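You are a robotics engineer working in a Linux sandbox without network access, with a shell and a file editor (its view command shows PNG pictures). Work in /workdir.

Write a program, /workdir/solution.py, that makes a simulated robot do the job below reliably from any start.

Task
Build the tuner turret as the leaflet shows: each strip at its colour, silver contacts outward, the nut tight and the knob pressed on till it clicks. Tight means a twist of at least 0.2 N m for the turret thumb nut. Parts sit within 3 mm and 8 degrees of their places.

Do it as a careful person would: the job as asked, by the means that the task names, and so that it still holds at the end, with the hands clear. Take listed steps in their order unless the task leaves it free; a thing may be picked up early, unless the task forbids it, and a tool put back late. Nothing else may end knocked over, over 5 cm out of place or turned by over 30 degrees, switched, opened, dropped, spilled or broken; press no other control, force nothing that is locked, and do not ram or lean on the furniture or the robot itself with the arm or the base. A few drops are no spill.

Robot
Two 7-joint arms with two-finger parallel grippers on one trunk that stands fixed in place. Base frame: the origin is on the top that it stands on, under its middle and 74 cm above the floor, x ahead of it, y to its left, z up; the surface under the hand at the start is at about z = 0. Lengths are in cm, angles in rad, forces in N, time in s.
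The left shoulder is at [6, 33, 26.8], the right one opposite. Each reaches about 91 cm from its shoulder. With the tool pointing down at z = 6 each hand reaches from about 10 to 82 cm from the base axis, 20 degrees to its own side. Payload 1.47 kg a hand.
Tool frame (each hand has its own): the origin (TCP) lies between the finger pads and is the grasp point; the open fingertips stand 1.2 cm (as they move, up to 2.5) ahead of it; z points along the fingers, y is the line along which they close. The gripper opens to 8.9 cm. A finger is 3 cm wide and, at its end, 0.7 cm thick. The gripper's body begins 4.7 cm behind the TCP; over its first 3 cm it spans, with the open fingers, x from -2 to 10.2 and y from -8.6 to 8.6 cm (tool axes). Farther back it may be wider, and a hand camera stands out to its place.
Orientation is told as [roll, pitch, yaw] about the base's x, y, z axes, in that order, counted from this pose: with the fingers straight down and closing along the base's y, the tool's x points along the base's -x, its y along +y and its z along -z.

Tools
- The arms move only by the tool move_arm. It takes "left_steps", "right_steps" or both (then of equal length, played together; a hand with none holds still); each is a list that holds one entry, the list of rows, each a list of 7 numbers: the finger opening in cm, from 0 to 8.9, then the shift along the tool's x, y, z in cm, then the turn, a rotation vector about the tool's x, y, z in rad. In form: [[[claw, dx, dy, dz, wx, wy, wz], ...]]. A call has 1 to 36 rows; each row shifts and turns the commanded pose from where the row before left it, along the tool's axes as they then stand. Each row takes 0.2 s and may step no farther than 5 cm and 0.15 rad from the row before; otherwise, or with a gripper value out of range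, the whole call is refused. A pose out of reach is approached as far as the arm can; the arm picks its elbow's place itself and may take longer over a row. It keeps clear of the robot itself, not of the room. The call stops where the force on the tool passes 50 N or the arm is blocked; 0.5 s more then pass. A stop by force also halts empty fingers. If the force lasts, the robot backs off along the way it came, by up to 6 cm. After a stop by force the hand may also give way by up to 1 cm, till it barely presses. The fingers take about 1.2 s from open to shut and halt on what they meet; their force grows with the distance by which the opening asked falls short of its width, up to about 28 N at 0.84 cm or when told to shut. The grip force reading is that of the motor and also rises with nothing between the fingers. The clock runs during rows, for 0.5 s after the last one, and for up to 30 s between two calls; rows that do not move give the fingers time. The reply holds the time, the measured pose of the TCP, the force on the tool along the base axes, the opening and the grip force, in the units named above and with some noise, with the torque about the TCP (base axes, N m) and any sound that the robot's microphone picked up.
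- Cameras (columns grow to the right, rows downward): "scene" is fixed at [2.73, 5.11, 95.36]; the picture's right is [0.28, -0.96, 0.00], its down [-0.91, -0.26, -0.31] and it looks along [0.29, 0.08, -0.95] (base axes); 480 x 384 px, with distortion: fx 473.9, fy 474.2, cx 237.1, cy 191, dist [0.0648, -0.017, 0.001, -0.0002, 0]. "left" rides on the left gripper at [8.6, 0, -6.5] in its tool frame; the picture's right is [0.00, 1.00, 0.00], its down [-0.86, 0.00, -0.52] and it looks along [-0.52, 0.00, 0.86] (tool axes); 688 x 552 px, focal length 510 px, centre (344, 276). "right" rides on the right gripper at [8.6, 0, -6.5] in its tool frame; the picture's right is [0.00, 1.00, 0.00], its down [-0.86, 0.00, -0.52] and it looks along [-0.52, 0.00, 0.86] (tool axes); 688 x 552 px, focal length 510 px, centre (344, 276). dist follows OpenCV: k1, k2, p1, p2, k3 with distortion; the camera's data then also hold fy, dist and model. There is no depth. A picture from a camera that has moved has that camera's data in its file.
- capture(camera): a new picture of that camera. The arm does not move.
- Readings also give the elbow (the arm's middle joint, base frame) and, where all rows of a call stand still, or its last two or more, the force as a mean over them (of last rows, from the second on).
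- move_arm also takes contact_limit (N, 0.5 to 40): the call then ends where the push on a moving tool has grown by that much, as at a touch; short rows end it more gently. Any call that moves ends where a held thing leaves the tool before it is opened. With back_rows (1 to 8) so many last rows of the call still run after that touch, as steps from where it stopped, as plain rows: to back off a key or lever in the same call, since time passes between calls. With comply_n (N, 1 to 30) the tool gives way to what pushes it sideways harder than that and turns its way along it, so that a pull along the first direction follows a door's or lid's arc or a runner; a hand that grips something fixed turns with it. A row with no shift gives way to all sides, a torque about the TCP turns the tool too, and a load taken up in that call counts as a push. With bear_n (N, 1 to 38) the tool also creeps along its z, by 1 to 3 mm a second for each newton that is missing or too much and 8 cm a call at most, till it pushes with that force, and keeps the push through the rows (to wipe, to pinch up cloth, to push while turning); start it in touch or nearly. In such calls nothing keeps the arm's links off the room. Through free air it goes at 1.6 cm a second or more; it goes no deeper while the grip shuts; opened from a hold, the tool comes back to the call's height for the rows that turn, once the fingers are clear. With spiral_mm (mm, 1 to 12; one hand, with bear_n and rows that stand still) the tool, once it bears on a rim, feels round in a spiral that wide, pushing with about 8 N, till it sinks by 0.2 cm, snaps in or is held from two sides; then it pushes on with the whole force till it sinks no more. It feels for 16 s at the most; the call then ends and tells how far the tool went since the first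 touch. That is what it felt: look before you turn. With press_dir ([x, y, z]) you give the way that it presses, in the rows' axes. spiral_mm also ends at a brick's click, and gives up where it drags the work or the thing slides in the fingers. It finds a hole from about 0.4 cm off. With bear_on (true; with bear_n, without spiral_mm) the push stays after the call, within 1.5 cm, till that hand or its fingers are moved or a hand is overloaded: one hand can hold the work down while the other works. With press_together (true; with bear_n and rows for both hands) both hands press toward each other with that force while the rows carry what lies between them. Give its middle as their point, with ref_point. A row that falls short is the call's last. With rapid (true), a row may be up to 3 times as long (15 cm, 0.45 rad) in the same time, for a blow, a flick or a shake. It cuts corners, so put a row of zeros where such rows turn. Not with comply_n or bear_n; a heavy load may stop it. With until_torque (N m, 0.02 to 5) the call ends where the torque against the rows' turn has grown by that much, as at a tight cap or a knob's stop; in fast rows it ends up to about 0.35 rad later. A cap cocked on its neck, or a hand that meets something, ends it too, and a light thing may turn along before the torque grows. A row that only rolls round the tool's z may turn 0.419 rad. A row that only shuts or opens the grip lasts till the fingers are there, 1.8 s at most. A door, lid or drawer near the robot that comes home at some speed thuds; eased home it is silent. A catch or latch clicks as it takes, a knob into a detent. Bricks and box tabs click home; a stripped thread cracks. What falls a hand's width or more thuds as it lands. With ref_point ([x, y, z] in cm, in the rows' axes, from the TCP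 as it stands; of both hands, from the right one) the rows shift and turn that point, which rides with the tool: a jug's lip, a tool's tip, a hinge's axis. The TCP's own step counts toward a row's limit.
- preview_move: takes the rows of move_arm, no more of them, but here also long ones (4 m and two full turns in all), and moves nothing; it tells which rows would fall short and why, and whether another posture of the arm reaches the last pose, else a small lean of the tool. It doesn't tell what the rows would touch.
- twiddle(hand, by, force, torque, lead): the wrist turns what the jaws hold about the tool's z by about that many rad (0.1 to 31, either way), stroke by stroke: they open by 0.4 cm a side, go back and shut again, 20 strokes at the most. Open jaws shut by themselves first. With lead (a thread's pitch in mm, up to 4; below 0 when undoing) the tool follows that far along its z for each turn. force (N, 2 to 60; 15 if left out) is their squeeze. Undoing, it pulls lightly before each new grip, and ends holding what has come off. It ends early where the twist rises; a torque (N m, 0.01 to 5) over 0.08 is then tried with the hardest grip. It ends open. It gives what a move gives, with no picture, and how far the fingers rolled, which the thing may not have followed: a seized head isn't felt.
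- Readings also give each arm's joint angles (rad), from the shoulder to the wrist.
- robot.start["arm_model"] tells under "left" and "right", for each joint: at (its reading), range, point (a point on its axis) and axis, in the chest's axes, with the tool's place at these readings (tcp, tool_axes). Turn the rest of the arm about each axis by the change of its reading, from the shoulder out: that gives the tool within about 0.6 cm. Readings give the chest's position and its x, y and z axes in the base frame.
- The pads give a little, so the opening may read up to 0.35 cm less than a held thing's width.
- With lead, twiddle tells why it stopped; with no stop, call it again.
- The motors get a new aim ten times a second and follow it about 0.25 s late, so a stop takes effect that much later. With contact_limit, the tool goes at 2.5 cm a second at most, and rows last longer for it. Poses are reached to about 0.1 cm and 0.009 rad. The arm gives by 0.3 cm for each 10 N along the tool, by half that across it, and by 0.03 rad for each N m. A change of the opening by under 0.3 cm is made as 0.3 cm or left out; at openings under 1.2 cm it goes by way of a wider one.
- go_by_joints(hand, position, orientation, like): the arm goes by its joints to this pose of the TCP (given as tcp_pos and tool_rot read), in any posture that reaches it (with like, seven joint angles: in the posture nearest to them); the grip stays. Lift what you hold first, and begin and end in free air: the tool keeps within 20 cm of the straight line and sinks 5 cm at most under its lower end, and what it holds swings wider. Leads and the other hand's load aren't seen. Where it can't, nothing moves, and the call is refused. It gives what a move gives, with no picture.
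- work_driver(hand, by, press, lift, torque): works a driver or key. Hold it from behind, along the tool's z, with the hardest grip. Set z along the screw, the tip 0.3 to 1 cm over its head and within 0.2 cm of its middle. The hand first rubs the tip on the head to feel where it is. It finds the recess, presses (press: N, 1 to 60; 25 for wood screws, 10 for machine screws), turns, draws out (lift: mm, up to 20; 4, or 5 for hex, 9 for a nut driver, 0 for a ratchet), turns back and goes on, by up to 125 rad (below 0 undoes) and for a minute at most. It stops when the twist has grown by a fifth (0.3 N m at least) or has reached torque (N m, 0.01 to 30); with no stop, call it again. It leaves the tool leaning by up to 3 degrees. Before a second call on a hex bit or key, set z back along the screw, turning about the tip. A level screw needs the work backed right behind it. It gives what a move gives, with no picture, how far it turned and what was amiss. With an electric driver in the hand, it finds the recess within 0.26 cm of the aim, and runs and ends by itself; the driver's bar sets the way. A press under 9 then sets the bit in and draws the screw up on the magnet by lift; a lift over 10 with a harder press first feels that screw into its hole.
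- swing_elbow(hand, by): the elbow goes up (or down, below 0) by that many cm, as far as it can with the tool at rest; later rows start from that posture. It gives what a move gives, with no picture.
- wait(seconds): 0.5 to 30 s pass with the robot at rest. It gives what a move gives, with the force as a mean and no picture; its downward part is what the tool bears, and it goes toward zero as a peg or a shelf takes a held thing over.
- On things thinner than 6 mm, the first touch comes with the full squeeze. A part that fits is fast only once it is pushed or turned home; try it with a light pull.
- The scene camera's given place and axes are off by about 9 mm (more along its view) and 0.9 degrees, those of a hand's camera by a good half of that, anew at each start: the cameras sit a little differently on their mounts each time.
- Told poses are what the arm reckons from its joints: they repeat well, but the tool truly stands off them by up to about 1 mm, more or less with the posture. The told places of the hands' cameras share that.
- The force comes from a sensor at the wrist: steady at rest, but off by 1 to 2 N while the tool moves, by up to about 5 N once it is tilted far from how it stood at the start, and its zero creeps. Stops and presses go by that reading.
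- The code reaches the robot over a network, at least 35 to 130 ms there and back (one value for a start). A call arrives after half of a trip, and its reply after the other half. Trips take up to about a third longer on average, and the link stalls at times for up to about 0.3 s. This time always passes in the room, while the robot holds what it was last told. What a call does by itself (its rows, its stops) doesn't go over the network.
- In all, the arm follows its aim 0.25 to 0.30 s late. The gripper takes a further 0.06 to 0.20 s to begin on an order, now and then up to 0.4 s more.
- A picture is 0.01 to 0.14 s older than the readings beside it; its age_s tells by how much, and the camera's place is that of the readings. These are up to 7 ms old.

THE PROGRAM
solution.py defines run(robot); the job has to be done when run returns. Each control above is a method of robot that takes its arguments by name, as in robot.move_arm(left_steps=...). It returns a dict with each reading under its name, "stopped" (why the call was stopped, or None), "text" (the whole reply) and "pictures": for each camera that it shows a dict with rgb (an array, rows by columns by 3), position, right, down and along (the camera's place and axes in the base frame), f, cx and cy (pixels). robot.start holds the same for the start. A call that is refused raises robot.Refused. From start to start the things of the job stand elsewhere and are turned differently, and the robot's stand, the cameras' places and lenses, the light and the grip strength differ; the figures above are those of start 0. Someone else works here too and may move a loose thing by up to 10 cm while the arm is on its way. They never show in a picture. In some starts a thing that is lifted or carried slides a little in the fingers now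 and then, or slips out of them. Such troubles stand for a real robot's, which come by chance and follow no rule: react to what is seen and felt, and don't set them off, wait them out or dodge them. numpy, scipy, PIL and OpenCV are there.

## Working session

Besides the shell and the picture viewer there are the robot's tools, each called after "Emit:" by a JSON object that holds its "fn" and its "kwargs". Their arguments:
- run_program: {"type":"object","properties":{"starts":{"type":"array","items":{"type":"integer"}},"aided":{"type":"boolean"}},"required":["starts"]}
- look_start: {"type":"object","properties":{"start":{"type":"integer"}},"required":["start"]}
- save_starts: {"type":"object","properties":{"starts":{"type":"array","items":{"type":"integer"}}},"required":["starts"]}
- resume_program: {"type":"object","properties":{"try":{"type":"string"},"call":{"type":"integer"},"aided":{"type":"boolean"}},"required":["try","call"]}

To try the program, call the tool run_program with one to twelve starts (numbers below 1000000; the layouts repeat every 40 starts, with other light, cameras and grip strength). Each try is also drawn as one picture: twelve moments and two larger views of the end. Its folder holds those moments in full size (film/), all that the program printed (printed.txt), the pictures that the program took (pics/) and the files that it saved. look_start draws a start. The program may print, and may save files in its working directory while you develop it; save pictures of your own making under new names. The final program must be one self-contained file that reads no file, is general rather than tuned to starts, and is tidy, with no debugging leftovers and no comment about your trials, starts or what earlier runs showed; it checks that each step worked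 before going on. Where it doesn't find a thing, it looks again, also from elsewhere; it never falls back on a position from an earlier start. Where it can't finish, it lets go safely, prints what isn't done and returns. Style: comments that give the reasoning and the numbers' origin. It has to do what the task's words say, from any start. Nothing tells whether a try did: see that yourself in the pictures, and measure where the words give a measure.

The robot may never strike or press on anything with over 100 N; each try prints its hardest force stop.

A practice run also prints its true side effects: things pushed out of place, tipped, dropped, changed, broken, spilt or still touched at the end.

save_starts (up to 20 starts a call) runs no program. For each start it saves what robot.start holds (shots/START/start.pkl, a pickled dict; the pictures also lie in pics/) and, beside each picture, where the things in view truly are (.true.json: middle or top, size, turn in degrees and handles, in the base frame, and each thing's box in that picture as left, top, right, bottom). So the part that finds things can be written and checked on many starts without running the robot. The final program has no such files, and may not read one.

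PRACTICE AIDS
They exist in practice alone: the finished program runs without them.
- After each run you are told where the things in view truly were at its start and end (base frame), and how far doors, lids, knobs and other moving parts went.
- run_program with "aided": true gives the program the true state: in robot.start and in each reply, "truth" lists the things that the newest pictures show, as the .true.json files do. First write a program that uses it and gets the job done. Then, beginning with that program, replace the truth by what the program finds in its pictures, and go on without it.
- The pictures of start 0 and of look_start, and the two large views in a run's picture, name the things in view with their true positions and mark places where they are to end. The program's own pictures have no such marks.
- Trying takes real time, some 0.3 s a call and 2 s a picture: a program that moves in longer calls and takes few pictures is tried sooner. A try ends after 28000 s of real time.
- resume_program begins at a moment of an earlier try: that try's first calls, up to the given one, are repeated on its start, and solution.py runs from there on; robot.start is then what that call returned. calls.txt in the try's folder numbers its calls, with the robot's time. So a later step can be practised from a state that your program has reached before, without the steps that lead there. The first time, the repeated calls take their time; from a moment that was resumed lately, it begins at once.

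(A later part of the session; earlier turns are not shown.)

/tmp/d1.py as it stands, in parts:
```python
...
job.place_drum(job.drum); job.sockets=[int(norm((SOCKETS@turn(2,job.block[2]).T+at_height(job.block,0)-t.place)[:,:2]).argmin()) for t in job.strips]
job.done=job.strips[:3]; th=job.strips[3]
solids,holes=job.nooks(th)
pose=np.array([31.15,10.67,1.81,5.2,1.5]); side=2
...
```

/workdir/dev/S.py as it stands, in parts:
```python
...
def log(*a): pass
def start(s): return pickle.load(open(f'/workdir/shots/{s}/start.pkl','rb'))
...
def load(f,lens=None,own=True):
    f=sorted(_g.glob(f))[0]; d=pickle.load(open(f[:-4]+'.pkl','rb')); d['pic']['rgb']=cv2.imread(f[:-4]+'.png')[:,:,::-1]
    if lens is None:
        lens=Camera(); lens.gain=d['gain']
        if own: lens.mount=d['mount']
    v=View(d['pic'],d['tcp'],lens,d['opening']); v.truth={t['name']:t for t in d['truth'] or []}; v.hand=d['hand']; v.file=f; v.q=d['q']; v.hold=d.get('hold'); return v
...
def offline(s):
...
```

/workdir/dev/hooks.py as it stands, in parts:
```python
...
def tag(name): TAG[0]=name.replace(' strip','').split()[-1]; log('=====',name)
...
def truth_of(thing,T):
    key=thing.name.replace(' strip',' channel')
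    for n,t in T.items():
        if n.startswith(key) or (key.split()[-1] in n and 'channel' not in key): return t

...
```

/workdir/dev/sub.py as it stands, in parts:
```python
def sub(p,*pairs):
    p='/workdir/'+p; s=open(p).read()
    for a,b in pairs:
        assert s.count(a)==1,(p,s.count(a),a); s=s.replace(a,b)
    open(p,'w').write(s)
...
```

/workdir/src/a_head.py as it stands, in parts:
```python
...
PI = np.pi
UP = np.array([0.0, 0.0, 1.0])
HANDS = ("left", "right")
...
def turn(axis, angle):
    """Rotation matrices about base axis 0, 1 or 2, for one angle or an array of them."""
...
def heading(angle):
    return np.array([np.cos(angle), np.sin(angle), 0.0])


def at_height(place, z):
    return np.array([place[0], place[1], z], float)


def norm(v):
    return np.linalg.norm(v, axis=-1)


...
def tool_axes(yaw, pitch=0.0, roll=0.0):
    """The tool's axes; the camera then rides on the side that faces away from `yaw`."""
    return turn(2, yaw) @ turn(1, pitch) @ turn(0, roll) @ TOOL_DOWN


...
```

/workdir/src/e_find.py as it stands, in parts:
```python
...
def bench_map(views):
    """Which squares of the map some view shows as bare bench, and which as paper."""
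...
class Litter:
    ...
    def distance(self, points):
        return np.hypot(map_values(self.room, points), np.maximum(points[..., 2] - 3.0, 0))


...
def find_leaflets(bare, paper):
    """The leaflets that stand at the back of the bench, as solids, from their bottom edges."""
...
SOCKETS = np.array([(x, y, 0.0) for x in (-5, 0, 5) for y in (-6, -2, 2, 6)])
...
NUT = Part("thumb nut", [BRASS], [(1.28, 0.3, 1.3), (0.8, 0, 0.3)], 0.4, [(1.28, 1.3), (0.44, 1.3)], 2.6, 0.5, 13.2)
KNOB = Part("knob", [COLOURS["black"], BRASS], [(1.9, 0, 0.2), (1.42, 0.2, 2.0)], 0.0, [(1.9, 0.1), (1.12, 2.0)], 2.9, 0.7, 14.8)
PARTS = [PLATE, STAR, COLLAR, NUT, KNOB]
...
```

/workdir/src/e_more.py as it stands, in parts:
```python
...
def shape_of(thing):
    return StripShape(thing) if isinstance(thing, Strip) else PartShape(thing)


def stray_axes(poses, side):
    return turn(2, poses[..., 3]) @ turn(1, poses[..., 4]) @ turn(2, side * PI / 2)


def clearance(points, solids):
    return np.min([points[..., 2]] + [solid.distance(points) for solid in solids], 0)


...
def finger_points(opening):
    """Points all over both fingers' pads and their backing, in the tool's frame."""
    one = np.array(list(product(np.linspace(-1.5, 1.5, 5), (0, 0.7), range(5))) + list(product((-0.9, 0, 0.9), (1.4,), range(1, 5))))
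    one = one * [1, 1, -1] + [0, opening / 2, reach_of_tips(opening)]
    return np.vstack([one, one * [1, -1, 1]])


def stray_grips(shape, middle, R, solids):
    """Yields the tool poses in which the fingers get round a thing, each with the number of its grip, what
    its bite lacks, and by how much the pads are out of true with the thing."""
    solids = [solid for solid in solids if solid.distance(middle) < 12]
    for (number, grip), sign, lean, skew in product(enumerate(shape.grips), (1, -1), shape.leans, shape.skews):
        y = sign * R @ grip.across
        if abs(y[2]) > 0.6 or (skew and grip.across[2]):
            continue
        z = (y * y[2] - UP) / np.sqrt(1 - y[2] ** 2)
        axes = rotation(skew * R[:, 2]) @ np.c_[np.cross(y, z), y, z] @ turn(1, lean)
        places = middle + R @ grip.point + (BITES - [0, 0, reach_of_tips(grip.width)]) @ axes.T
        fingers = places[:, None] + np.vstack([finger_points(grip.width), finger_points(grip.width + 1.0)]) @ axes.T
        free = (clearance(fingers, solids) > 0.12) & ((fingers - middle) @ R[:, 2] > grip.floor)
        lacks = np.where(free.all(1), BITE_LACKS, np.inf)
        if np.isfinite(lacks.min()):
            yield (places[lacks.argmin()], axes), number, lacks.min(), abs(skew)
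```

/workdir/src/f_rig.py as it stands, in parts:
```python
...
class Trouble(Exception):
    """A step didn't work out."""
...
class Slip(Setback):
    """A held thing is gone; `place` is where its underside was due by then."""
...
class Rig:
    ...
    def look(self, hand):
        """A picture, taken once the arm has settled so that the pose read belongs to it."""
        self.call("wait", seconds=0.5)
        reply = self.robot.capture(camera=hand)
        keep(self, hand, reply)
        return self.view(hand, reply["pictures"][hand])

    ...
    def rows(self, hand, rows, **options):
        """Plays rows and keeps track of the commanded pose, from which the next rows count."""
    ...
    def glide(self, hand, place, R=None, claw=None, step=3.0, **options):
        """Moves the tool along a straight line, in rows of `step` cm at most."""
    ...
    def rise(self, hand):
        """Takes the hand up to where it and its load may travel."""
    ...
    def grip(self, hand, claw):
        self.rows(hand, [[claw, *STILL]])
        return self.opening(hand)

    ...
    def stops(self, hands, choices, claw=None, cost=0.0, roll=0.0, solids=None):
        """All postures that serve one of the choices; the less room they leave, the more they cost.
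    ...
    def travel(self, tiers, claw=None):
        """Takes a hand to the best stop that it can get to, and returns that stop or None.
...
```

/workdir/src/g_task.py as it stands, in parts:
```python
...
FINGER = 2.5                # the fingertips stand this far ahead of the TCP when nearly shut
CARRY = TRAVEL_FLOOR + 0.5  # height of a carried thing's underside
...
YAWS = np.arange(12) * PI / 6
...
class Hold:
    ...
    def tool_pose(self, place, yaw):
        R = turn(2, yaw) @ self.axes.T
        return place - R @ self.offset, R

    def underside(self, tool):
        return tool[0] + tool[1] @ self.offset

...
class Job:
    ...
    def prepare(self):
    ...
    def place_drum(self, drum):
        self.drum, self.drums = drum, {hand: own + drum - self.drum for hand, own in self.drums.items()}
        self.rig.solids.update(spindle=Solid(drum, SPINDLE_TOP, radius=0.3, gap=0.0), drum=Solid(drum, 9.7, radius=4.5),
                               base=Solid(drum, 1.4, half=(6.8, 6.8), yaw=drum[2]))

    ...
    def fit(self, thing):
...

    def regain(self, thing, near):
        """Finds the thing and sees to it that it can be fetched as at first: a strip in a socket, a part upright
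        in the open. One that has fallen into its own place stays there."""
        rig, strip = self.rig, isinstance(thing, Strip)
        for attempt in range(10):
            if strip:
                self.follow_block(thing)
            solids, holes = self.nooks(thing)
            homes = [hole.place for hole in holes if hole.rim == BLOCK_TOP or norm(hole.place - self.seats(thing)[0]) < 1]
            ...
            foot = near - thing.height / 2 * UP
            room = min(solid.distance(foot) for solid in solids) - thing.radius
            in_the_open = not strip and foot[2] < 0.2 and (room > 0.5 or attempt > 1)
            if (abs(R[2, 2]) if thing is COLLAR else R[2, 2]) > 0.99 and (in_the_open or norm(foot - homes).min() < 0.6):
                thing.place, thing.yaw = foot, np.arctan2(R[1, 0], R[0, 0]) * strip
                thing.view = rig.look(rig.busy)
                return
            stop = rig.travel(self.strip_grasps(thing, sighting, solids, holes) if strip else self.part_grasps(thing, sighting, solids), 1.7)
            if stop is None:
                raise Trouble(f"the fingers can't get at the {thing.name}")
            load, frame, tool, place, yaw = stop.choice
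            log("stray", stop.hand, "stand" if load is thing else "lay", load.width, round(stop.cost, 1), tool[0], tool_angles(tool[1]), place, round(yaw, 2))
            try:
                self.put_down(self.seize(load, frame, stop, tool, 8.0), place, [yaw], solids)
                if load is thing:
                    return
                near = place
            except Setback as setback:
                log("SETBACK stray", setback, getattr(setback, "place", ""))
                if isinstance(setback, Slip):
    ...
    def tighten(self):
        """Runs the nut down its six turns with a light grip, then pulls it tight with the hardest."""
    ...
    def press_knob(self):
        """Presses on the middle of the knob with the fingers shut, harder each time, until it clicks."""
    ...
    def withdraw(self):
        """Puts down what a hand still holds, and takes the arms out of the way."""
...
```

```bash
cd /workdir; cat >> dev/S.py <<'E'
def staged(s,run,slot):
    job=offline(s); rig=job.rig
    job.views=[load(f) for f in sorted(_g.glob(f'/workdir/runs/{run}/v*_survey.pkl'))]
    rig.solids.update({f"leaflet {k}": s for k,s in enumerate(find_leaflets(*bench_map(job.views)))})
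    job.place_drum(job.drum); job.sockets=[int(norm((SOCKETS@turn(2,job.block[2]).T+at_height(job.block,0)-t.place)[:,:2]).argmin()) for t in job.strips]
    for p in PARTS:
        if p.place is None: p.place=np.array([0,-60.,0])
    job.done=job.strips[:slot]
    return job
E
sed -i '3,6d' /tmp/d1.py; sed -i "2a job=staged(154,'044_start154',3); rig=job.rig" /tmp/d1.py; sed -i 's/^job.done=job.strips\[:3\]; //' /tmp/d1.py; python /tmp/d1.py
```

```text
[27.    8.    3.14]
0 8
4 [29.09 14.56  4.06] [-0. -0. -1.] [ 0.47 -0.88  0.  ] 0.77 0
4 [29.09 14.56  4.06] [-0. -0. -1.] [-0.47  0.88  0.  ] 0.77 0
6 [31.35 10.94  3.82] [ 0.03 -0.06 -1.  ] [0.88 0.47 0.  ] 0.47 0
6 [31.94 11.26  3.95] [ 0.14 -0.   -0.99] [0.87 0.47 0.12] 0.69 0
6 [31.94 11.28  4.14] [ 0.26  0.06 -0.96] [0.84 0.47 0.26] 0.8 0
6 [31.35 10.94  3.82] [ 0.03 -0.06 -1.  ] [-0.88 -0.47  0.  ] 0.47 0
6 [31.94 11.26  3.95] [ 0.14 -0.   -0.99] [-0.87 -0.47 -0.12] 0.69 0
6 [31.94 11.28  4.14] [ 0.26  0.06 -0.96] [-0.84 -0.47 -0.26] 0.8 0
left [ 0.03 -0.06 -1.  ] -2.21 (np.float64(-2.21), np.int64(12))
right [ 0.03 -0.06 -1.  ] -2.21 (np.float64(-2.21), np.int64(12))
left [ 0.03 -0.06 -1.  ] -5.92 (np.float64(-5.92), np.int64(27))
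right [ 0.03 -0.06 -1.  ] -5.92 (np.float64(-5.92), np.int64(27))
left [-0. -0. -1.] -7.05 (np.float64(-7.05), np.int64(13))
right [-0. -0. -1.] -7.05 (np.float64(-7.05), np.int64(13))
left [-0. -0. -1.] -7.05 (np.float64(-7.05), np.int64(13))
right [-0. -0. -1.] -7.05 (np.float64(-7.05), np.int64(13))
left [ 0.14 -0.   -0.99] -3.93 (np.float64(-3.93), np.int64(12))
right [ 0.14 -0.   -0.99] -3.93 (np.float64(-3.93), np.int64(12))
left [ 0.14 -0.   -0.99] -9.0 (np.float64(-9.08), np.int64(27))
right [ 0.14 -0.   -0.99] -9.0 (np.float64(-9.08), np.int64(27))
left [ 0.26  0.06 -0.96] -4.37 (np.float64(-4.37), np.int64(12))
right [ 0.26  0.06 -0.96] -4.37 (np.float64(-4.37), np.int64(12))
left [ 0.26  0.06 -0.96] -7.73 (np.float64(-7.73), np.int64(13))
right [ 0.26  0.06 -0.96] -7.73 (np.float64(-7.73), np.int64(13))
```

```bash
cd /workdir; for r in $(ls runs | cut -c1-3 | uniq | tail -22); do echo "$r: n=$(ls -d runs/${r}_* | wc -l) drops=$(cat runs/${r}_*/log.txt 2>/dev/null | grep -c '^DROP') lost=$(cat runs/${r}_*/log.txt 2>/dev/null| grep -c '^LOST') $(cat runs/${r}_*/printed.txt | sed 's/Not done.*//' | cut -c1-70 | sort | uniq -c | tr '\n' ';' | cut -c1-400)"; done; du -sh runs; df -h /workdir | tail -1
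```

```text
023: n=8 drops=0 lost=2       1 LEANT 136.4 ['the left upper arm leant on something, up to 41 N', 'sto;      1 LEANT 140.8 ['the left upper arm leant on something, up to 45 N', 'har;
024: n=1 drops=0 lost=0       1 0 max y 37.9 min x 1.0999999999999996;      1 1 max y 45.08234309475663 min x 2.762637390762543;      1 2 max y 52.09533685553925 min x 2.167259222697374;      1 3 max y 46.823699457385246 min x -11.942902298346254;      1 [1.293, 0.639, 2.564, 2.014, 0.7, 1.885, 1.014] [ -1.1   25.62  40.99 ;
025: n=1 drops=0 lost=0       1 base ok [-1.57  0.25  1.4   0.7   0.    1.3  -1.8 ] off 0.02 [52. 11. ;      1 keep1 REFUSED [-1.57  0.4   1.72  1.23  1.04  0.53 -1.24] [64. 25. 82.;      1 keep1 REFUSED [-1.57 -0.02  1.06  1.27 -0.79  0.42 -1.52] [58.  2. 80.;      1 keep2 REFUSED [-1.94  0.25  1.72  1.23  1.04  0.53 -1.24] [60. 12. 82.;      1 keep2 ok [-1.77  0.25  1.06  1.27 -0.79  0.42 -1.52] off 3.05 [ 48. -2;     
026: n=12 drops=0 lost=0       1 Stopped: no arm reaches the knob. ;      1 Stopped: no arm reaches the nylon collar. ;      1 Stopped: no arm reaches the thumb nut. ;
027: n=1 drops=0 lost=0       1 False [-0.29  0.81  2.29  2.5   2.36 -1.1  -1.43];      1 True [-0.29  0.81  2.29  2.5   2.36 -1.1  -1.43];      1 [-0.27  0.91  2.44  2.63  2.54 -1.27 -1.56] [  6.27 -14.63  21.07];      1 [-0.53  0.29  2.31  2.85  2.7  -0.53 -2.  ] [  6.01 -17.39   5.18] Non;      1 [-0.6   0.47  2.43  2.83  2.68 -0.73 -1.95] [  6.02 -17.41   9.22] Non;      1 [-0.69  0.61  2.57  2.74  2.76 -0.97 -2.  ] 
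028: n=1 drops=0 lost=0       1  {'q1': -0.8} cannot start [-0.28  0.53  1.63  2.1   1.7  -0.92 -2.02];      1  {'q1': -1.4, 'q5': 2.9} cannot start [-1.33  0.95  2.44  2.54  2.77 -;      1  {'q1': -1.4, 'q7': 0.0} cannot start [-0.73  0.89  2.04  2.13  2.18 -;      1  {'q1': -1.4, 'q7': 1.5} cannot start [-1.19  0.94  2.28  2.48  2.45 -;      1  {'q1': -1.4} cannot start [-0.54  0.67  1.86  2.14  1.91 -0.94 -2.01];     
029: n=12 drops=0 lost=4       1 Stopped: the brown strip isn't where it was. ;      2 Stopped: the fingers met something over the knob. ;
030: n=8 drops=48 lost=0 
031: n=12 drops=0 lost=3       1 Stopped: the purple strip isn't where it was. ;
032: n=8 drops=31 lost=1       2 black strip the black strip can't be put down;      1 green strip the green strip can't be stood up;      1 grey strip the fingers can't get at the grey strip;      1 pink strip the fingers can't get at the pink strip;      1 red strip the fingers can't get at the red strip;      1 teal strip the teal strip can't be stood up;
033: n=1 drops=0 lost=0       1 (np.float64(2.6903692512503175), 0.0);      1 -0.13 0 z 2.72 F [0.1, 0.2, 0.2] open 1.15 model 2.67 [-0.   -0.13  0.;      1 -0.26 0 z 2.84 F [-0.3, 0.4, 0.0] open 1.15 model 2.8 [-0.   -0.26  0.;      1 -0.52 0 z 2.95 F [-0.3, 0.9, 0.0] open 1.15 model 2.91 [-0.   -0.52 -0;      1 0 0 z 2.54 F [0.2, -0.3, 0.2] open 1.15 model 2.5 [0.   0.   0.52];      1 0 0.35 z 2.77 F [-0.2, 0.1, 0.9] o
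034: n=6 drops=0 lost=0 
035: n=10 drops=40 lost=1       1 blue strip the fingers can't get at the blue strip;      1 teal strip the teal strip can't be stood up;
036: n=10 drops=49 lost=4       6 detent star the detent star wasn't found;      1 knob the fingers missed the knob;      2 knob the knob isn't where it was;      1 nylon collar the fingers missed the nylon collar;      2 nylon collar the nylon collar isn't where it was;      1 pink strip the fingers met something over the pink strip;      1 thumb nut the thumb nut didn't get tight;      3 thumb nut the thumb nut isn't whe
037: n=12 drops=0 lost=1 
038: n=12 drops=0 lost=5       1 Stopped: no arm reaches the retaining plate. ;      1 Stopped: the retaining plate isn't where it was. ;      1 Stopped: the thumb nut didn't get tight. ;
039: n=8 drops=37 lost=2       2 detent star the detent star wasn't found;      1 detent star the fingers can't get at the detent star;      1 knob the knob isn't where it was;      1 knob the knob wasn't found;      1 nylon collar the fingers can't get at the nylon collar;      1 nylon collar the nylon collar can't be stood up;      1 thumb nut the thumb nut isn't where it was;
040: n=12 drops=0 lost=7       1 Stopped: no arm reaches the thumb nut. ;      1 Stopped: the left arm can't get out of the way. ;      1 Stopped: the pink strip can't be put down. ;      1 The arms aren't put away: the left arm can't get out of the way.;
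041: n=1 drops=0 lost=0       1 [-1.7   1.1   2.32  2.1  -0.56  1.93 -1.86] [-0.07 -0.4  -0.01  1.3  -;      1 [[ 32.37  34.13  17.69   4.41  10.78   6.66  21.88 142.3    9.21  29.6;      1 [array([-1.7 ,  1.1 ,  2.32,  2.1 , -0.56,  1.93, -1.86]), array([-1.6;
042: n=12 drops=0 lost=3       1 Stopped: the detent star wasn't found. ;
043: n=12 drops=0 lost=1       1 Stopped: no arm reaches the detent star. ;
044: n=12 drops=0 lost=6       1 Stopped: the fingers can't get at the green strip. ;
16G	runs
/dev/vda        252G   18G   65G  22% /
```

```bash
cd /workdir; cat > /tmp/e.py <<'E'
exec(open('/workdir/dev/sub.py').read())
sub('src/e_more.py',
('''        y = sign * R @ grip.across
''','''        y = sign * R @ grip.across
        y = y if abs(y[2]) > 0.1 else y * [1, 1, 0] / norm(y[:2])      # level, so that both fingers get down equally far
'''))
sub('src/g_task.py',
('''    def regain(self, thing, near):''','''    def rake(self, thing, sighting, solids):
        """Drags a thing that the fingers can't get round 4 cm toward the open, with a corner of the shut fingers on its top."""
        rig, middle = self.rig, sighting.pose[:3]
        core = middle + shape_of(thing).core @ stray_axes(sighting.pose, sighting.side).T
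        shares, taller = np.array([0, 0.25, 0.5, 1])[:, None, None], [solid for solid in solids if solid.top > middle[2]]
        shift = max((4 * heading(yaw) for yaw in YAWS), key=lambda shift: np.min(
            [solid.distance(core + shares * shift) for solid in taller], (0, 2)).sum())

        def ways(pitch):
            for yaw in YAWS:
                R = tool_axes(yaw, pitch)
                place = middle + 0.2 * UP - R @ [-1.5 * np.sign(pitch), 0, FINGER]
                if clearance(place + finger_points(0.0) @ R.T + shares * shift, solids).min() > 0.1:
                    yield (yaw, pitch), [(place + way, R) for way in (*np.outer(np.linspace(CARRY, 0, 4), UP), shift)]

        stop = rig.travel((rig.stops(HANDS, dict(chain(ways(pitch), ways(-pitch))), 0.0, solids=solids)
                           for pitch in (0.2, 0.45, 0.7, 0.95)), 0.0)
        if stop is None:
            raise Trouble(f"the fingers can't get at the {thing.name}")
        log("rake", stop.hand, stop.choice, shift)
        (place, R), hand = stop.pose, stop.hand
        rig.glide(hand, place - (CARRY - 6) * UP)
        if rig.glide(hand, place - CARRY * UP, step=0.2, contact_limit=3)["stopped"]:
            rig.rows(hand, [[0.0, *(shift @ R / 16), 0, 0, 0]] * 16, bear_n=4, press_dir=(-UP @ R).tolist())
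        rig.rise(hand)

    def regain(self, thing, near):'''),
('''            if stop is None:
                raise Trouble(f"the fingers can't get at the {thing.name}")
            load, frame''','''            if stop is None:
                self.rake(thing, sighting, solids)
                continue
            load, frame'''))
E
python /tmp/e.py; python /tmp/d1.py; python - <<'E'
exec(open('/workdir/dev/S.py').read())
for p in (0.4,-0.4):
    R=tool_axes(0,p); print(p,R@[-1.5*np.sign(p),0,0], R[:,2])
E
```

```text
[27.    8.    3.14]
0 10
4 [29.09 14.56  4.06] [ 0.  0. -1.] [ 0.47 -0.88  0.  ] 0.77 0
4 [29.09 14.56  4.06] [ 0.  0. -1.] [-0.47  0.88  0.  ] 0.77 0
6 [31.14 10.68  3.55] [ 0.  0. -1.] [0.88 0.47 0.  ] 0.27 0
6 [31.49 10.87  3.7 ] [ 0.11  0.06 -0.99] [0.88 0.47 0.12] 0.35 0
6 [31.59 10.92  3.68] [-0.11 -0.06 -0.99] [ 0.88  0.47 -0.12] 0.41 0
6 [31.81 11.04  3.81] [ 0.23  0.12 -0.97] [0.85 0.45 0.26] 0.57 0
6 [31.14 10.68  3.55] [ 0.  0. -1.] [-0.88 -0.47  0.  ] 0.27 0
6 [31.59 10.92  3.68] [-0.11 -0.06 -0.99] [-0.88 -0.47  0.12] 0.41 0
6 [31.49 10.87  3.7 ] [ 0.11  0.06 -0.99] [-0.88 -0.47 -0.12] 0.35 0
6 [31.81 11.04  3.81] [ 0.23  0.12 -0.97] [-0.85 -0.45 -0.26] 0.57 0
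left [ 0.  0. -1.] -5.21 (np.float64(-5.21), np.int64(12))
right [ 0.  0. -1.] -5.21 (np.float64(-5.21), np.int64(12))
left [ 0.  0. -1.] -5.48 (np.float64(-5.48), np.int64(27))
right [ 0.  0. -1.] -5.48 (np.float64(-5.48), np.int64(27))
left [ 0.11  0.06 -0.99] -8.11 (np.float64(-8.11), np.int64(12))
right [ 0.11  0.06 -0.99] -8.11 (np.float64(-8.11), np.int64(12))
left [ 0.11  0.06 -0.99] -6.1 (np.float64(-6.1), np.int64(27))
right [ 0.11  0.06 -0.99] -6.1 (np.float64(-6.1), np.int64(27))
left [-0.11 -0.06 -0.99] 2.1 (np.float64(2.1), np.int64(12))
right [-0.11 -0.06 -0.99] 2.1 (np.float64(2.1), np.int64(12))
left [-0.11 -0.06 -0.99] -4.08 (np.float64(-4.08), np.int64(12))
right [-0.11 -0.06 -0.99] -4.08 (np.float64(-4.08), np.int64(12))
left [ 0.  0. -1.] -7.05 (np.float64(-7.05), np.int64(13))
right [ 0.  0. -1.] -7.05 (np.float64(-7.05), np.int64(13))
left [ 0.  0. -1.] -7.05 (np.float64(-7.05), np.int64(13))
right [ 0.  0. -1.] -7.05 (np.float64(-7.05), np.int64(13))
left [ 0.23  0.12 -0.97] -6.23 (np.float64(-6.23), np.int64(12))
right [ 0.23  0.12 -0.97] -6.23 (np.float64(-6.23), np.int64(12))
left [ 0.23  0.12 -0.97] -8.57 (np.float64(-8.57), np.int64(13))
right [ 0.23  0.12 -0.97] -8.57 (np.float64(-8.57), np.int64(13))
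0.4 [ 1.38  0.   -0.58] [-0.39  0.   -0.92]
-0.4 [-1.38  0.   -0.58] [ 0.39  0.   -0.92]
```

```bash
cd /workdir; cat dev/hooks.py | head -120; cat dev/build.py
```

```text
import pickle
np.set_printoptions(precision=2,suppress=True,linewidth=220)
_N=[0]; _LOG=open('log.txt','w'); TAG=['']; TRUTH={}
def log(*a): print(*a,file=_LOG,flush=True)
def keep(rig,hand,reply):
    _N[0]+=1; pic=dict(reply['pictures'][hand]); name=f'v{_N[0]:03d}_{hand}_{TAG[0]}'
    for t in reply.get('truth') or []: TRUTH[t['name']]=t
    cv2.imwrite(name+'.png',pic.pop('rgb')[:,:,::-1])
    pickle.dump(dict(pic=pic,tcp=rig.pose(hand)[0],hand=hand,opening=rig.opening(hand),truth=reply.get('truth'),mount=rig.lens[hand].mount.copy(),gain=rig.lens[hand].gain.copy(),q=rig.joints(hand),hold=(rig.holds[hand].offset,rig.holds[hand].axes) if hand in rig.holds else None),open(name+'.pkl','wb'))
    log('picture',name)
_call=Rig.call
def _logged(self,control,**k):
    try: o=_call(self,control,**k)
    except Setback:
        log('LOST in',control,self.now['time_s'],self.now['stopped'],[l[:160] for l in self.now['text'].split('\n') if 'heard' in l]); raise
    extra=[l[:160] for l in o['text'].split('\n') if not any(l.startswith(x) for x in('time_s','left_','right_','chest','left joints','right joints','head','stops so'))]
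    h=k.get('hand') or ('left' if 'left_steps' in k else 'right')
    if control!='wait' and (control!='go_by_joints' or extra):
        log(f"  {control} {h} t={o['time_s']} p={o[h+'_tcp_pos']} F={o[h+'_ft_force']} o={o[h+'_opening']}",{a:b for a,b in k.items() if 'steps' not in a and a not in('press_dir','like','orientation','hand')} or '',extra or '')
    for hand,hold in self.holds.items():
        t=truth_of(hold.thing,{t['name']:t for t in o.get('truth') or []})
        if t:
            tool=self.pose(hand); A=tool[1]@hold.axes; e=(np.array(t['centre'])-hold.underside(tool)-A[:,2]*t['size'][2]/2)@tool[1]
            dt=t['tilt']-np.degrees(np.arccos(np.clip(A[2,2],-1,1)))
            if norm(e-getattr(hold,'_e',0))>0.25 or abs(dt-getattr(hold,'_t',0))>3:
                log('SLID',hold.thing.name,o['time_s'],control,e,'dtilt',round(dt),t['centre'],'open',o[hand+'_opening']); hold._e=e; hold._t=dt
    if any('leant' in l for l in extra): print('LEANT',o['time_s'],extra)
    return o
Rig.call=_logged
def tag(name): TAG[0]=name.replace(' strip','').split()[-1]; log('=====',name)
def compare(thing,hold=None,tool=None):
    key=thing.name.replace(' strip',' channel')
    for n,t in TRUTH.items():
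        if n.startswith(key) or (key.split()[-1] in n and 'channel' not in key):
            if hold is None: mid=thing.place+UP*t['size'][2]/2; yaw=thing.yaw
            else: A=tool[1]@hold.axes; mid=hold.underside(tool)+A[:,2]*t['size'][2]/2; yaw=np.arctan2(A[1,0],A[0,0])
            e=np.array(t['centre'])-mid
            log('TRUTH',n,'held' if hold else 'lying','err',e if hold is None else e@tool[1],'tilt',t.get('tilt'),'dyaw',round(np.degrees(wrap(np.radians(t['yaw']-90)-yaw,PI/6)),1))

def truth_of(thing,T):
    key=thing.name.replace(' strip',' channel')
    for n,t in T.items():
        if n.startswith(key) or (key.split()[-1] in n and 'channel' not in key): return t

def compare_stray(strip,s):
    t=truth_of(strip,TRUTH)
    log('STRAY',strip.name,'score',round(s.score,2),'side',s.side,'hole',bool(s.hole),s.pose,*(('err',s.pose[:3]-t['centre'],'tilt',round(np.degrees(s.pose[4])),t['tilt']) if t else ()))
"""python dev/build.py [extra.py ...]: joins src/*.py (and the extras) into solution.py"""
import glob,sys
parts=[open(f).read().strip('\n') for f in sorted(glob.glob('/workdir/src/*.py'))+sys.argv[1:]]
open('/workdir/solution.py','w').write('\n\n\n'.join(parts)+'\n')
```

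```bash
cd /workdir; cat > dev/x_rake.py <<'E'
def run(robot):
    job=Job(robot); rig=job.rig; job.prepare()
    rng=np.random.default_rng(int(abs(sum(robot.start['right_tcp_pos']))*100+job.block[0]*1000))
    fetch=job.fetch; sg,pg,rake=job.strip_grasps,job.part_grasps,job.rake
    def raking(thing,sighting,solids):
        job.strip_grasps,job.part_grasps=sg,pg
        t=truth_of(thing,TRUTH); log('BEFORE',t and (t['centre'],t['tilt']),'drum',job.drum)
        try: rake(thing,sighting,solids)
        except Trouble as e: log('NORAKE',e); return
        rig.look(rig.busy); t=truth_of(thing,TRUTH); log('AFTER',t and (t['centre'],t['tilt']))
    job.rake=raking
    def dropping(thing):
        job.fetch=fetch
        hold=fetch(thing); hand=hold.hand
        for _ in range(6):
            spot=at_height(job.drum,CARRY)+(rng.uniform(4.6,5.2)+thing.radius*0.7)*heading(rng.uniform(0,2*PI))
            if rig.travel([rig.stops([hand],{yaw:[hold.tool_pose(spot,yaw)] for yaw in rng.permutation(YAWS)[:4]})]): break
        spot=hold.underside(rig.pose(hand)); del rig.holds[hand]
        rig.rows(hand,[[thing.width+1,*(rng.normal(size=2)*0.15),0,*(rng.normal(size=3)*0.02)]])
        tag('drop'+thing.name.split()[0]); log('DROP',thing.name,spot)
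        job.strip_grasps=job.part_grasps=lambda *a: []
        raise Slip(thing,spot)
    picks=list(rng.choice(12,3,replace=False))
    for thing in [job.strips[k] for k in sorted(picks)]+PARTS:
        tag(thing.name)
        job.fetch=dropping
        try:
            job.fit(thing); log('FITTED',thing.name,rig.now['time_s'])
            if thing is NUT: job.tighten()
            if thing is KNOB: job.press_knob()
            job.done.append(thing)
        except Trouble as e:
            log('TROUBLE',e); print(thing.name,e)
            for hold in list(rig.holds.values()): del rig.holds[hold.hand]
            rig.grip(rig.busy,5.0); rig.rise(rig.busy)
        job.strip_grasps,job.part_grasps=sg,pg
        rig.shunned.clear()
    job.withdraw()
E
grep -n "def follow_block" -A12 src/g_task.py | head -5; python dev/build.py dev/hooks.py dev/x_rake.py
```

```text
249:    def follow_block(self, strip):
250-        """Looks whether the block, with the strips after this one still in it, has been moved."""
251-        for distance, slant in ((40, 0.2), (50, 0.0)):
252-            view = self.look_at(at_height(self.block, 3), distance, YAWS, slant)
253-            block = view and find_block([view], self.rig.wall, self.sockets[strip.slot:], self.block[2])
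```

Emit:
{"fn": "run_program", "kwargs": {"starts": [162,164,165,166,167,168], "aided": true}}

```text
start 162: the program ran to its end; ended at 8340 s after 4680 calls; force stops 0; side effects: none; picture: runs/045_start162/film.png
truly, at the start (base frame, cm): red channel strip middle [26.1, 39.4, 3.9], turned -94.0 degrees; orange channel strip middle [22.1, 51.7, 3.9], turned -94.0 degrees; yellow channel strip middle [26.8, 47.3, 3.9], turned -94.0 degrees; green channel strip middle [31.4, 43.0, 3.9], turned -94.0 degrees; blue channel strip middle [21.1, 39.8, 3.9], turned -94.0 degrees; purple channel strip middle [32.1, 50.9, 3.9], turned -94.0 degrees; grey channel strip middle [21.8, 47.7, 3.9], turned -94.0 degrees; white channel strip middle [26.4, 43.4, 3.9], turned -94.0 degrees; brown channel strip middle [31.1, 39.0, 3.9], turned -94.0 degrees; black channel strip middle [27.1, 51.3, 3.9], turned -94.0 degrees; pink channel strip middle [31.7, 46.9, 3.9], turned -94.0 degrees; teal channel strip middle [21.5, 43.7, 3.9], turned -94.0 degrees; retaining plate middle [34.9, 13.1, 0.7], turned -121.0 degrees; detent star middle [44.0, 38.7, 0.6], turned 170.0 degrees; nylon collar middle [38.4, 29.7, 0.5], turned 78.0 degrees; turret thumb nut middle [5.3, 21.5, 0.7], turned -128.0 degrees
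truly, at the end (base frame, cm): red channel strip middle [23.7, 28.0, 6.2], turned -87.0 degrees; orange channel strip middle [22.0, 51.6, 3.9], turned -95.0 degrees; yellow channel strip middle [26.6, 47.2, 3.9], turned -95.0 degrees; green channel strip middle [31.2, 42.7, 3.9], turned -95.0 degrees; blue channel strip middle [20.9, 39.6, 3.9], turned -95.0 degrees; purple channel strip middle [31.9, 50.7, 3.9], turned -95.0 degrees; grey channel strip middle [21.6, 47.6, 3.9], turned -95.0 degrees; white channel strip middle [26.2, 43.2, 3.9], turned -95.0 degrees; brown channel strip middle [11.1, 12.7, 0.6], turned -119.0 degrees; black channel strip middle [27.0, 51.2, 3.9], turned -95.0 degrees; pink channel strip middle [25.3, 25.2, 6.2], turned -32.0 degrees; teal channel strip middle [21.2, 43.6, 3.9], turned -95.0 degrees; retaining plate middle [20.2, 18.0, 0.7], turned 98.0 degrees; detent star middle [27.0, 28.0, 10.3], turned 88.0 degrees; nylon collar middle [25.2, 33.6, 1.9], turned 104.0 degrees; turret thumb nut middle [21.5, 29.7, 2.1], turned 124.0 degrees
brown strip the brown strip can't be stood up
detent star the detent star doesn't stay in line with the strips
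nylon collar the nylon collar wasn't found
thumb nut the thumb nut can't be stood up
knob the knob wasn't found

start 164: the program ran to its end; ended at 5259 s after 2980 calls; force stops 0; side effects: none; picture: runs/045_start164/film.png
truly, at the start (base frame, cm): red channel strip middle [29.5, 43.6, 3.9], turned -109.0 degrees; orange channel strip middle [28.6, 56.6, 3.9], turned -109.0 degrees; yellow channel strip middle [32.0, 51.2, 3.9], turned -109.0 degrees; green channel strip middle [35.5, 45.8, 3.9], turned -109.0 degrees; blue channel strip middle [24.7, 45.2, 3.9], turned -109.0 degrees; purple channel strip middle [38.0, 53.4, 3.9], turned -109.0 degrees; grey channel strip middle [27.3, 52.8, 3.9], turned -109.0 degrees; white channel strip middle [30.7, 47.4, 3.9], turned -109.0 degrees; brown channel strip middle [34.2, 42.0, 3.9], turned -109.0 degrees; black channel strip middle [33.3, 55.0, 3.9], turned -109.0 degrees; pink channel strip middle [36.7, 49.6, 3.9], turned -109.0 degrees; teal channel strip middle [26.0, 49.0, 3.9], turned -109.0 degrees; retaining plate middle [38.3, 5.0, 0.7], turned -66.0 degrees; detent star middle [20.1, 6.2, 0.6], turned -161.0 degrees; nylon collar middle [35.2, 18.0, 0.5], turned -26.0 degrees; channel knob middle [32.1, 12.9, 1.0], turned 172.0 degrees
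truly, at the end (base frame, cm): red channel strip middle [29.4, 43.6, 3.9], turned -109.0 degrees; orange channel strip middle [28.5, 56.6, 3.9], turned -109.0 degrees; yellow channel strip middle [25.2, 31.2, 6.2], turned 29.0 degrees; green channel strip middle [35.5, 45.8, 3.9], turned -109.0 degrees; blue channel strip middle [24.6, 45.3, 3.9], turned -109.0 degrees; purple channel strip middle [38.0, 53.4, 3.9], turned -109.0 degrees; grey channel strip middle [30.3, 28.0, 6.2], turned 90.0 degrees; white channel strip middle [30.7, 47.4, 3.9], turned -109.0 degrees; brown channel strip middle [34.1, 42.0, 3.9], turned -109.0 degrees; black channel strip middle [33.2, 55.0, 3.9], turned -109.0 degrees; pink channel strip middle [25.4, 25.2, 6.2], turned -30.0 degrees; teal channel strip middle [26.0, 49.0, 3.9], turned -109.0 degrees; retaining plate middle [44.6, 32.6, 0.7], turned 60.0 degrees; detent star middle [22.9, 32.0, 2.4], turned -109.0 degrees; turret thumb nut middle [27.0, 28.0, 13.9], turned 162.0 degrees; channel knob middle [27.0, 28.0, 15.8], turned -99.0 degrees
detent star the detent star wasn't found
nylon collar the nylon collar wasn't found

start 165: the program ran to its end; ended at 4238 s after 2223 calls; force stops 0; side effects: none; picture: runs/045_start165/film.png
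truly, at the start (base frame, cm): red channel strip middle [24.6, 24.2, 3.9], turned -93.0 degrees; orange channel strip middle [20.1, 36.4, 3.9], turned -93.0 degrees; yellow channel strip middle [24.9, 32.2, 3.9], turned -93.0 degrees; green channel strip middle [29.7, 28.0, 3.9], turned -93.0 degrees; blue channel strip middle [19.6, 24.4, 3.9], turned -93.0 degrees; purple channel strip middle [30.1, 36.0, 3.9], turned -93.0 degrees; grey channel strip middle [19.9, 32.4, 3.9], turned -93.0 degrees; white channel strip middle [24.7, 28.2, 3.9], turned -93.0 degrees; brown channel strip middle [29.5, 24.0, 3.9], turned -93.0 degrees; black channel strip middle [25.1, 36.2, 3.9], turned -93.0 degrees; pink channel strip middle [29.9, 32.0, 3.9], turned -93.0 degrees; teal channel strip middle [19.7, 28.4, 3.9], turned -93.0 degrees; retaining plate middle [23.1, -10.0, 0.7], turned -175.0 degrees; detent star middle [30.7, -14.4, 0.6], turned -175.0 degrees; nylon collar middle [36.5, 16.5, 0.5], turned -134.0 degrees; turret thumb nut middle [15.0, -1.8, 0.7], turned 125.0 degrees
truly, at the end (base frame, cm): red channel strip middle [23.7, 8.0, 6.2], turned -91.0 degrees; orange channel strip middle [24.1, 9.6, 6.2], turned -117.0 degrees; yellow channel strip middle [24.8, 32.2, 3.9], turned -92.0 degrees; green channel strip middle [29.7, 28.0, 3.9], turned -92.0 degrees; blue channel strip middle [19.5, 24.4, 3.9], turned -92.0 degrees; purple channel strip middle [30.0, 36.0, 3.9], turned -93.0 degrees; grey channel strip middle [19.8, 32.4, 3.9], turned -92.0 degrees; white channel strip middle [24.7, 28.2, 3.9], turned -92.0 degrees; brown channel strip middle [29.5, 24.0, 3.9], turned -92.0 degrees; black channel strip middle [25.0, 36.2, 3.9], turned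 -92.0 degrees; pink channel strip middle [25.4, 5.1, 6.2], turned -29.0 degrees; teal channel strip middle [19.7, 28.4, 3.9], turned -92.0 degrees; retaining plate middle [27.0, 8.0, 10.4], turned -142.0 degrees; detent star middle [31.0, 13.3, 2.0], turned 11.0 degrees; nylon collar middle [27.0, 8.0, 11.6], turned -134.0 degrees; turret thumb nut middle [27.0, 8.0, 13.9], turned -38.0 degrees
detent star the detent star wasn't found

start 166: the program ran to its end; ended at 6992 s after 3860 calls; force stops 0; side effects: none; picture: runs/045_start166/film.png
truly, at the start (base frame, cm): red channel strip middle [18.3, 43.1, 3.9], turned -123.0 degrees; orange channel strip middle [20.7, 55.8, 3.9], turned -123.0 degrees; yellow channel strip middle [22.7, 49.8, 3.9], turned -123.0 degrees; green channel strip middle [24.6, 43.7, 3.9], turned -123.0 degrees; blue channel strip middle [14.1, 45.8, 3.9], turned -123.0 degrees; purple channel strip middle [29.1, 50.3, 3.9], turned -123.0 degrees; grey channel strip middle [18.5, 52.5, 3.9], turned -123.0 degrees; white channel strip middle [20.5, 46.4, 3.9], turned -123.0 degrees; brown channel strip middle [22.4, 40.3, 3.9], turned -123.0 degrees; black channel strip middle [24.9, 53.1, 3.9], turned -123.0 degrees; pink channel strip middle [26.9, 47.0, 3.9], turned -123.0 degrees; teal channel strip middle [16.3, 49.2, 3.9], turned -123.0 degrees; retaining plate middle [38.0, 2.3, 0.7], turned 75.0 degrees; detent star middle [41.3, 29.2, 0.6], turned 63.0 degrees; nylon collar middle [29.8, 14.1, 0.5], turned -54.0 degrees; turret thumb nut middle [23.3, 9.0, 0.7], turned 52.0 degrees
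truly, at the end (base frame, cm): red channel strip middle [23.7, 28.0, 6.2], turned -89.0 degrees; orange channel strip middle [20.7, 55.9, 3.9], turned -124.0 degrees; yellow channel strip middle [22.6, 49.8, 3.9], turned -124.0 degrees; purple channel strip middle [29.0, 50.3, 3.9], turned -124.0 degrees; grey channel strip middle [18.4, 52.6, 3.9], turned -124.0 degrees; white channel strip middle [20.4, 46.5, 3.9], turned -124.0 degrees; brown channel strip middle [28.6, 25.1, 6.2], turned 30.0 degrees; black channel strip middle [24.8, 53.1, 3.9], turned -124.0 degrees; pink channel strip middle [26.8, 47.0, 3.9], turned -124.0 degrees; teal channel strip middle [16.2, 49.3, 3.9], turned -124.0 degrees; retaining plate middle [27.0, 28.0, 10.4], turned -83.0 degrees; detent star middle [27.0, 28.0, 11.7], turned 120.0 degrees; nylon collar middle [31.0, 25.0, 1.9], turned -37.0 degrees; channel knob middle [27.0, 28.0, 15.8], turned -67.0 degrees
nylon collar the nylon collar can't be stood up

start 167: the program ran to its end; ended at 4784 s after 2560 calls; force stops 0; side effects: none; picture: runs/045_start167/film.png
truly, at the start (base frame, cm): red channel strip middle [23.1, 22.1, 3.9], turned -87.0 degrees; yellow channel strip middle [22.7, 30.0, 3.9], turned -87.0 degrees; green channel strip middle [27.9, 26.3, 3.9], turned -87.0 degrees; blue channel strip middle [18.1, 21.8, 3.9], turned -87.0 degrees; purple channel strip middle [27.5, 34.3, 3.9], turned -87.0 degrees; grey channel strip middle [17.7, 29.8, 3.9], turned -87.0 degrees; white channel strip middle [22.9, 26.1, 3.9], turned -87.0 degrees; brown channel strip middle [28.1, 22.3, 3.9], turned -87.0 degrees; black channel strip middle [22.5, 34.0, 3.9], turned -87.0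 degrees; pink channel strip middle [27.7, 30.3, 3.9], turned -87.0 degrees; teal channel strip middle [17.9, 25.8, 3.9], turned -87.0 degrees; retaining plate middle [27.7, -17.3, 0.7], turned 111.0 degrees; detent star middle [35.5, -7.8, 0.6], turned -4.0 degrees; nylon collar middle [25.3, -8.3, 0.5], turned 102.0 degrees; turret thumb nut middle [9.9, 6.3, 0.7], turned -166.0 degrees; channel knob middle [12.4, -7.6, 1.0], turned 127.0 degrees
truly, at the end (base frame, cm): red channel strip middle [23.7, 8.0, 6.2], turned -90.0 degrees; orange channel strip middle [17.5, 33.8, 3.9], turned -87.0 degrees; yellow channel strip middle [22.7, 30.0, 3.9], turned -87.0 degrees; green channel strip middle [27.9, 26.3, 3.9], turned -87.0 degrees; blue channel strip middle [18.1, 21.8, 3.9], turned -87.0 degrees; purple channel strip middle [27.5, 34.3, 3.9], turned -87.0 degrees; grey channel strip middle [17.7, 29.8, 3.9], turned -87.0 degrees; white channel strip middle [22.9, 26.0, 3.9], turned -87.0 degrees; brown channel strip middle [28.7, 5.2, 6.2], turned 29.0 degrees; black channel strip middle [22.5, 34.0, 3.9], turned -87.0 degrees; pink channel strip middle [25.4, 5.1, 6.2], turned -30.0 degrees; teal channel strip middle [17.9, 25.8, 3.9], turned -87.0 degrees; retaining plate middle [24.1, -0.1, 1.7], turned 145.0 degrees; detent star middle [27.0, 7.9, 10.3], turned 139.0 degrees; nylon collar middle [27.0, 8.0, 11.4], turned 63.0 degrees; turret thumb nut middle [27.0, 8.0, 13.9], turned 36.0 degrees
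knob the knob wasn't found

start 168: the program ran to its end; ended at 3727 s after 1964 calls; force stops 0; side effects: none; picture: runs/045_start168/film.png
truly, at the start (base frame, cm): red channel strip middle [24.9, 21.4, 3.9], turned -86.0 degrees; orange channel strip middle [19.0, 33.0, 3.9], turned -86.0 degrees; yellow channel strip middle [24.3, 29.4, 3.9], turned -86.0 degrees; green channel strip middle [29.5, 25.8, 3.9], turned -86.0 degrees; blue channel strip middle [19.9, 21.0, 3.9], turned -86.0 degrees; grey channel strip middle [19.3, 29.0, 3.9], turned -86.0 degrees; white channel strip middle [24.6, 25.4, 3.9], turned -86.0 degrees; brown channel strip middle [29.9, 21.8, 3.9], turned -86.0 degrees; black channel strip middle [23.9, 33.4, 3.9], turned -86.0 degrees; pink channel strip middle [29.2, 29.8, 3.9], turned -86.0 degrees; teal channel strip middle [19.6, 25.0, 3.9], turned -86.0 degrees; retaining plate middle [37.6, -14.3, 0.7], turned 162.0 degrees; detent star middle [40.2, -1.8, 0.6], turned 168.0 degrees; nylon collar middle [33.0, -2.5, 0.5], turned -20.0 degrees; turret thumb nut middle [26.9, -11.0, 0.7], turned -27.0 degrees; channel knob middle [10.8, -10.5, 1.0], turned -37.0 degrees
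truly, at the end (base frame, cm): red channel strip middle [24.8, 21.5, 3.9], turned -86.0 degrees; orange channel strip middle [18.9, 33.0, 3.9], turned -86.0 degrees; yellow channel strip middle [25.3, 10.9, 6.2], turned -150.0 degrees; green channel strip middle [29.5, 25.8, 3.9], turned -86.0 degrees; blue channel strip middle [19.8, 21.1, 3.9], turned -85.0 degrees; grey channel strip middle [19.2, 29.0, 3.9], turned -85.0 degrees; white channel strip middle [24.6, 25.5, 3.9], turned -86.0 degrees; brown channel strip middle [28.7, 5.1, 6.2], turned 30.0 degrees; black channel strip middle [23.9, 33.4, 3.9], turned -86.0 degrees; teal channel strip middle [24.1, 6.3, 6.2], turned -59.0 degrees; retaining plate middle [22.2, 17.9, 1.3], turned 176.0 degrees; detent star middle [27.0, 8.0, 10.3], turned 104.0 degrees; nylon collar middle [27.0, 8.0, 11.4], turned 99.0 degrees; turret thumb nut middle [27.0, 8.0, 13.9], turned 137.0 degrees; channel knob middle [27.0, 8.0, 15.8], turned 8.0 degrees
```

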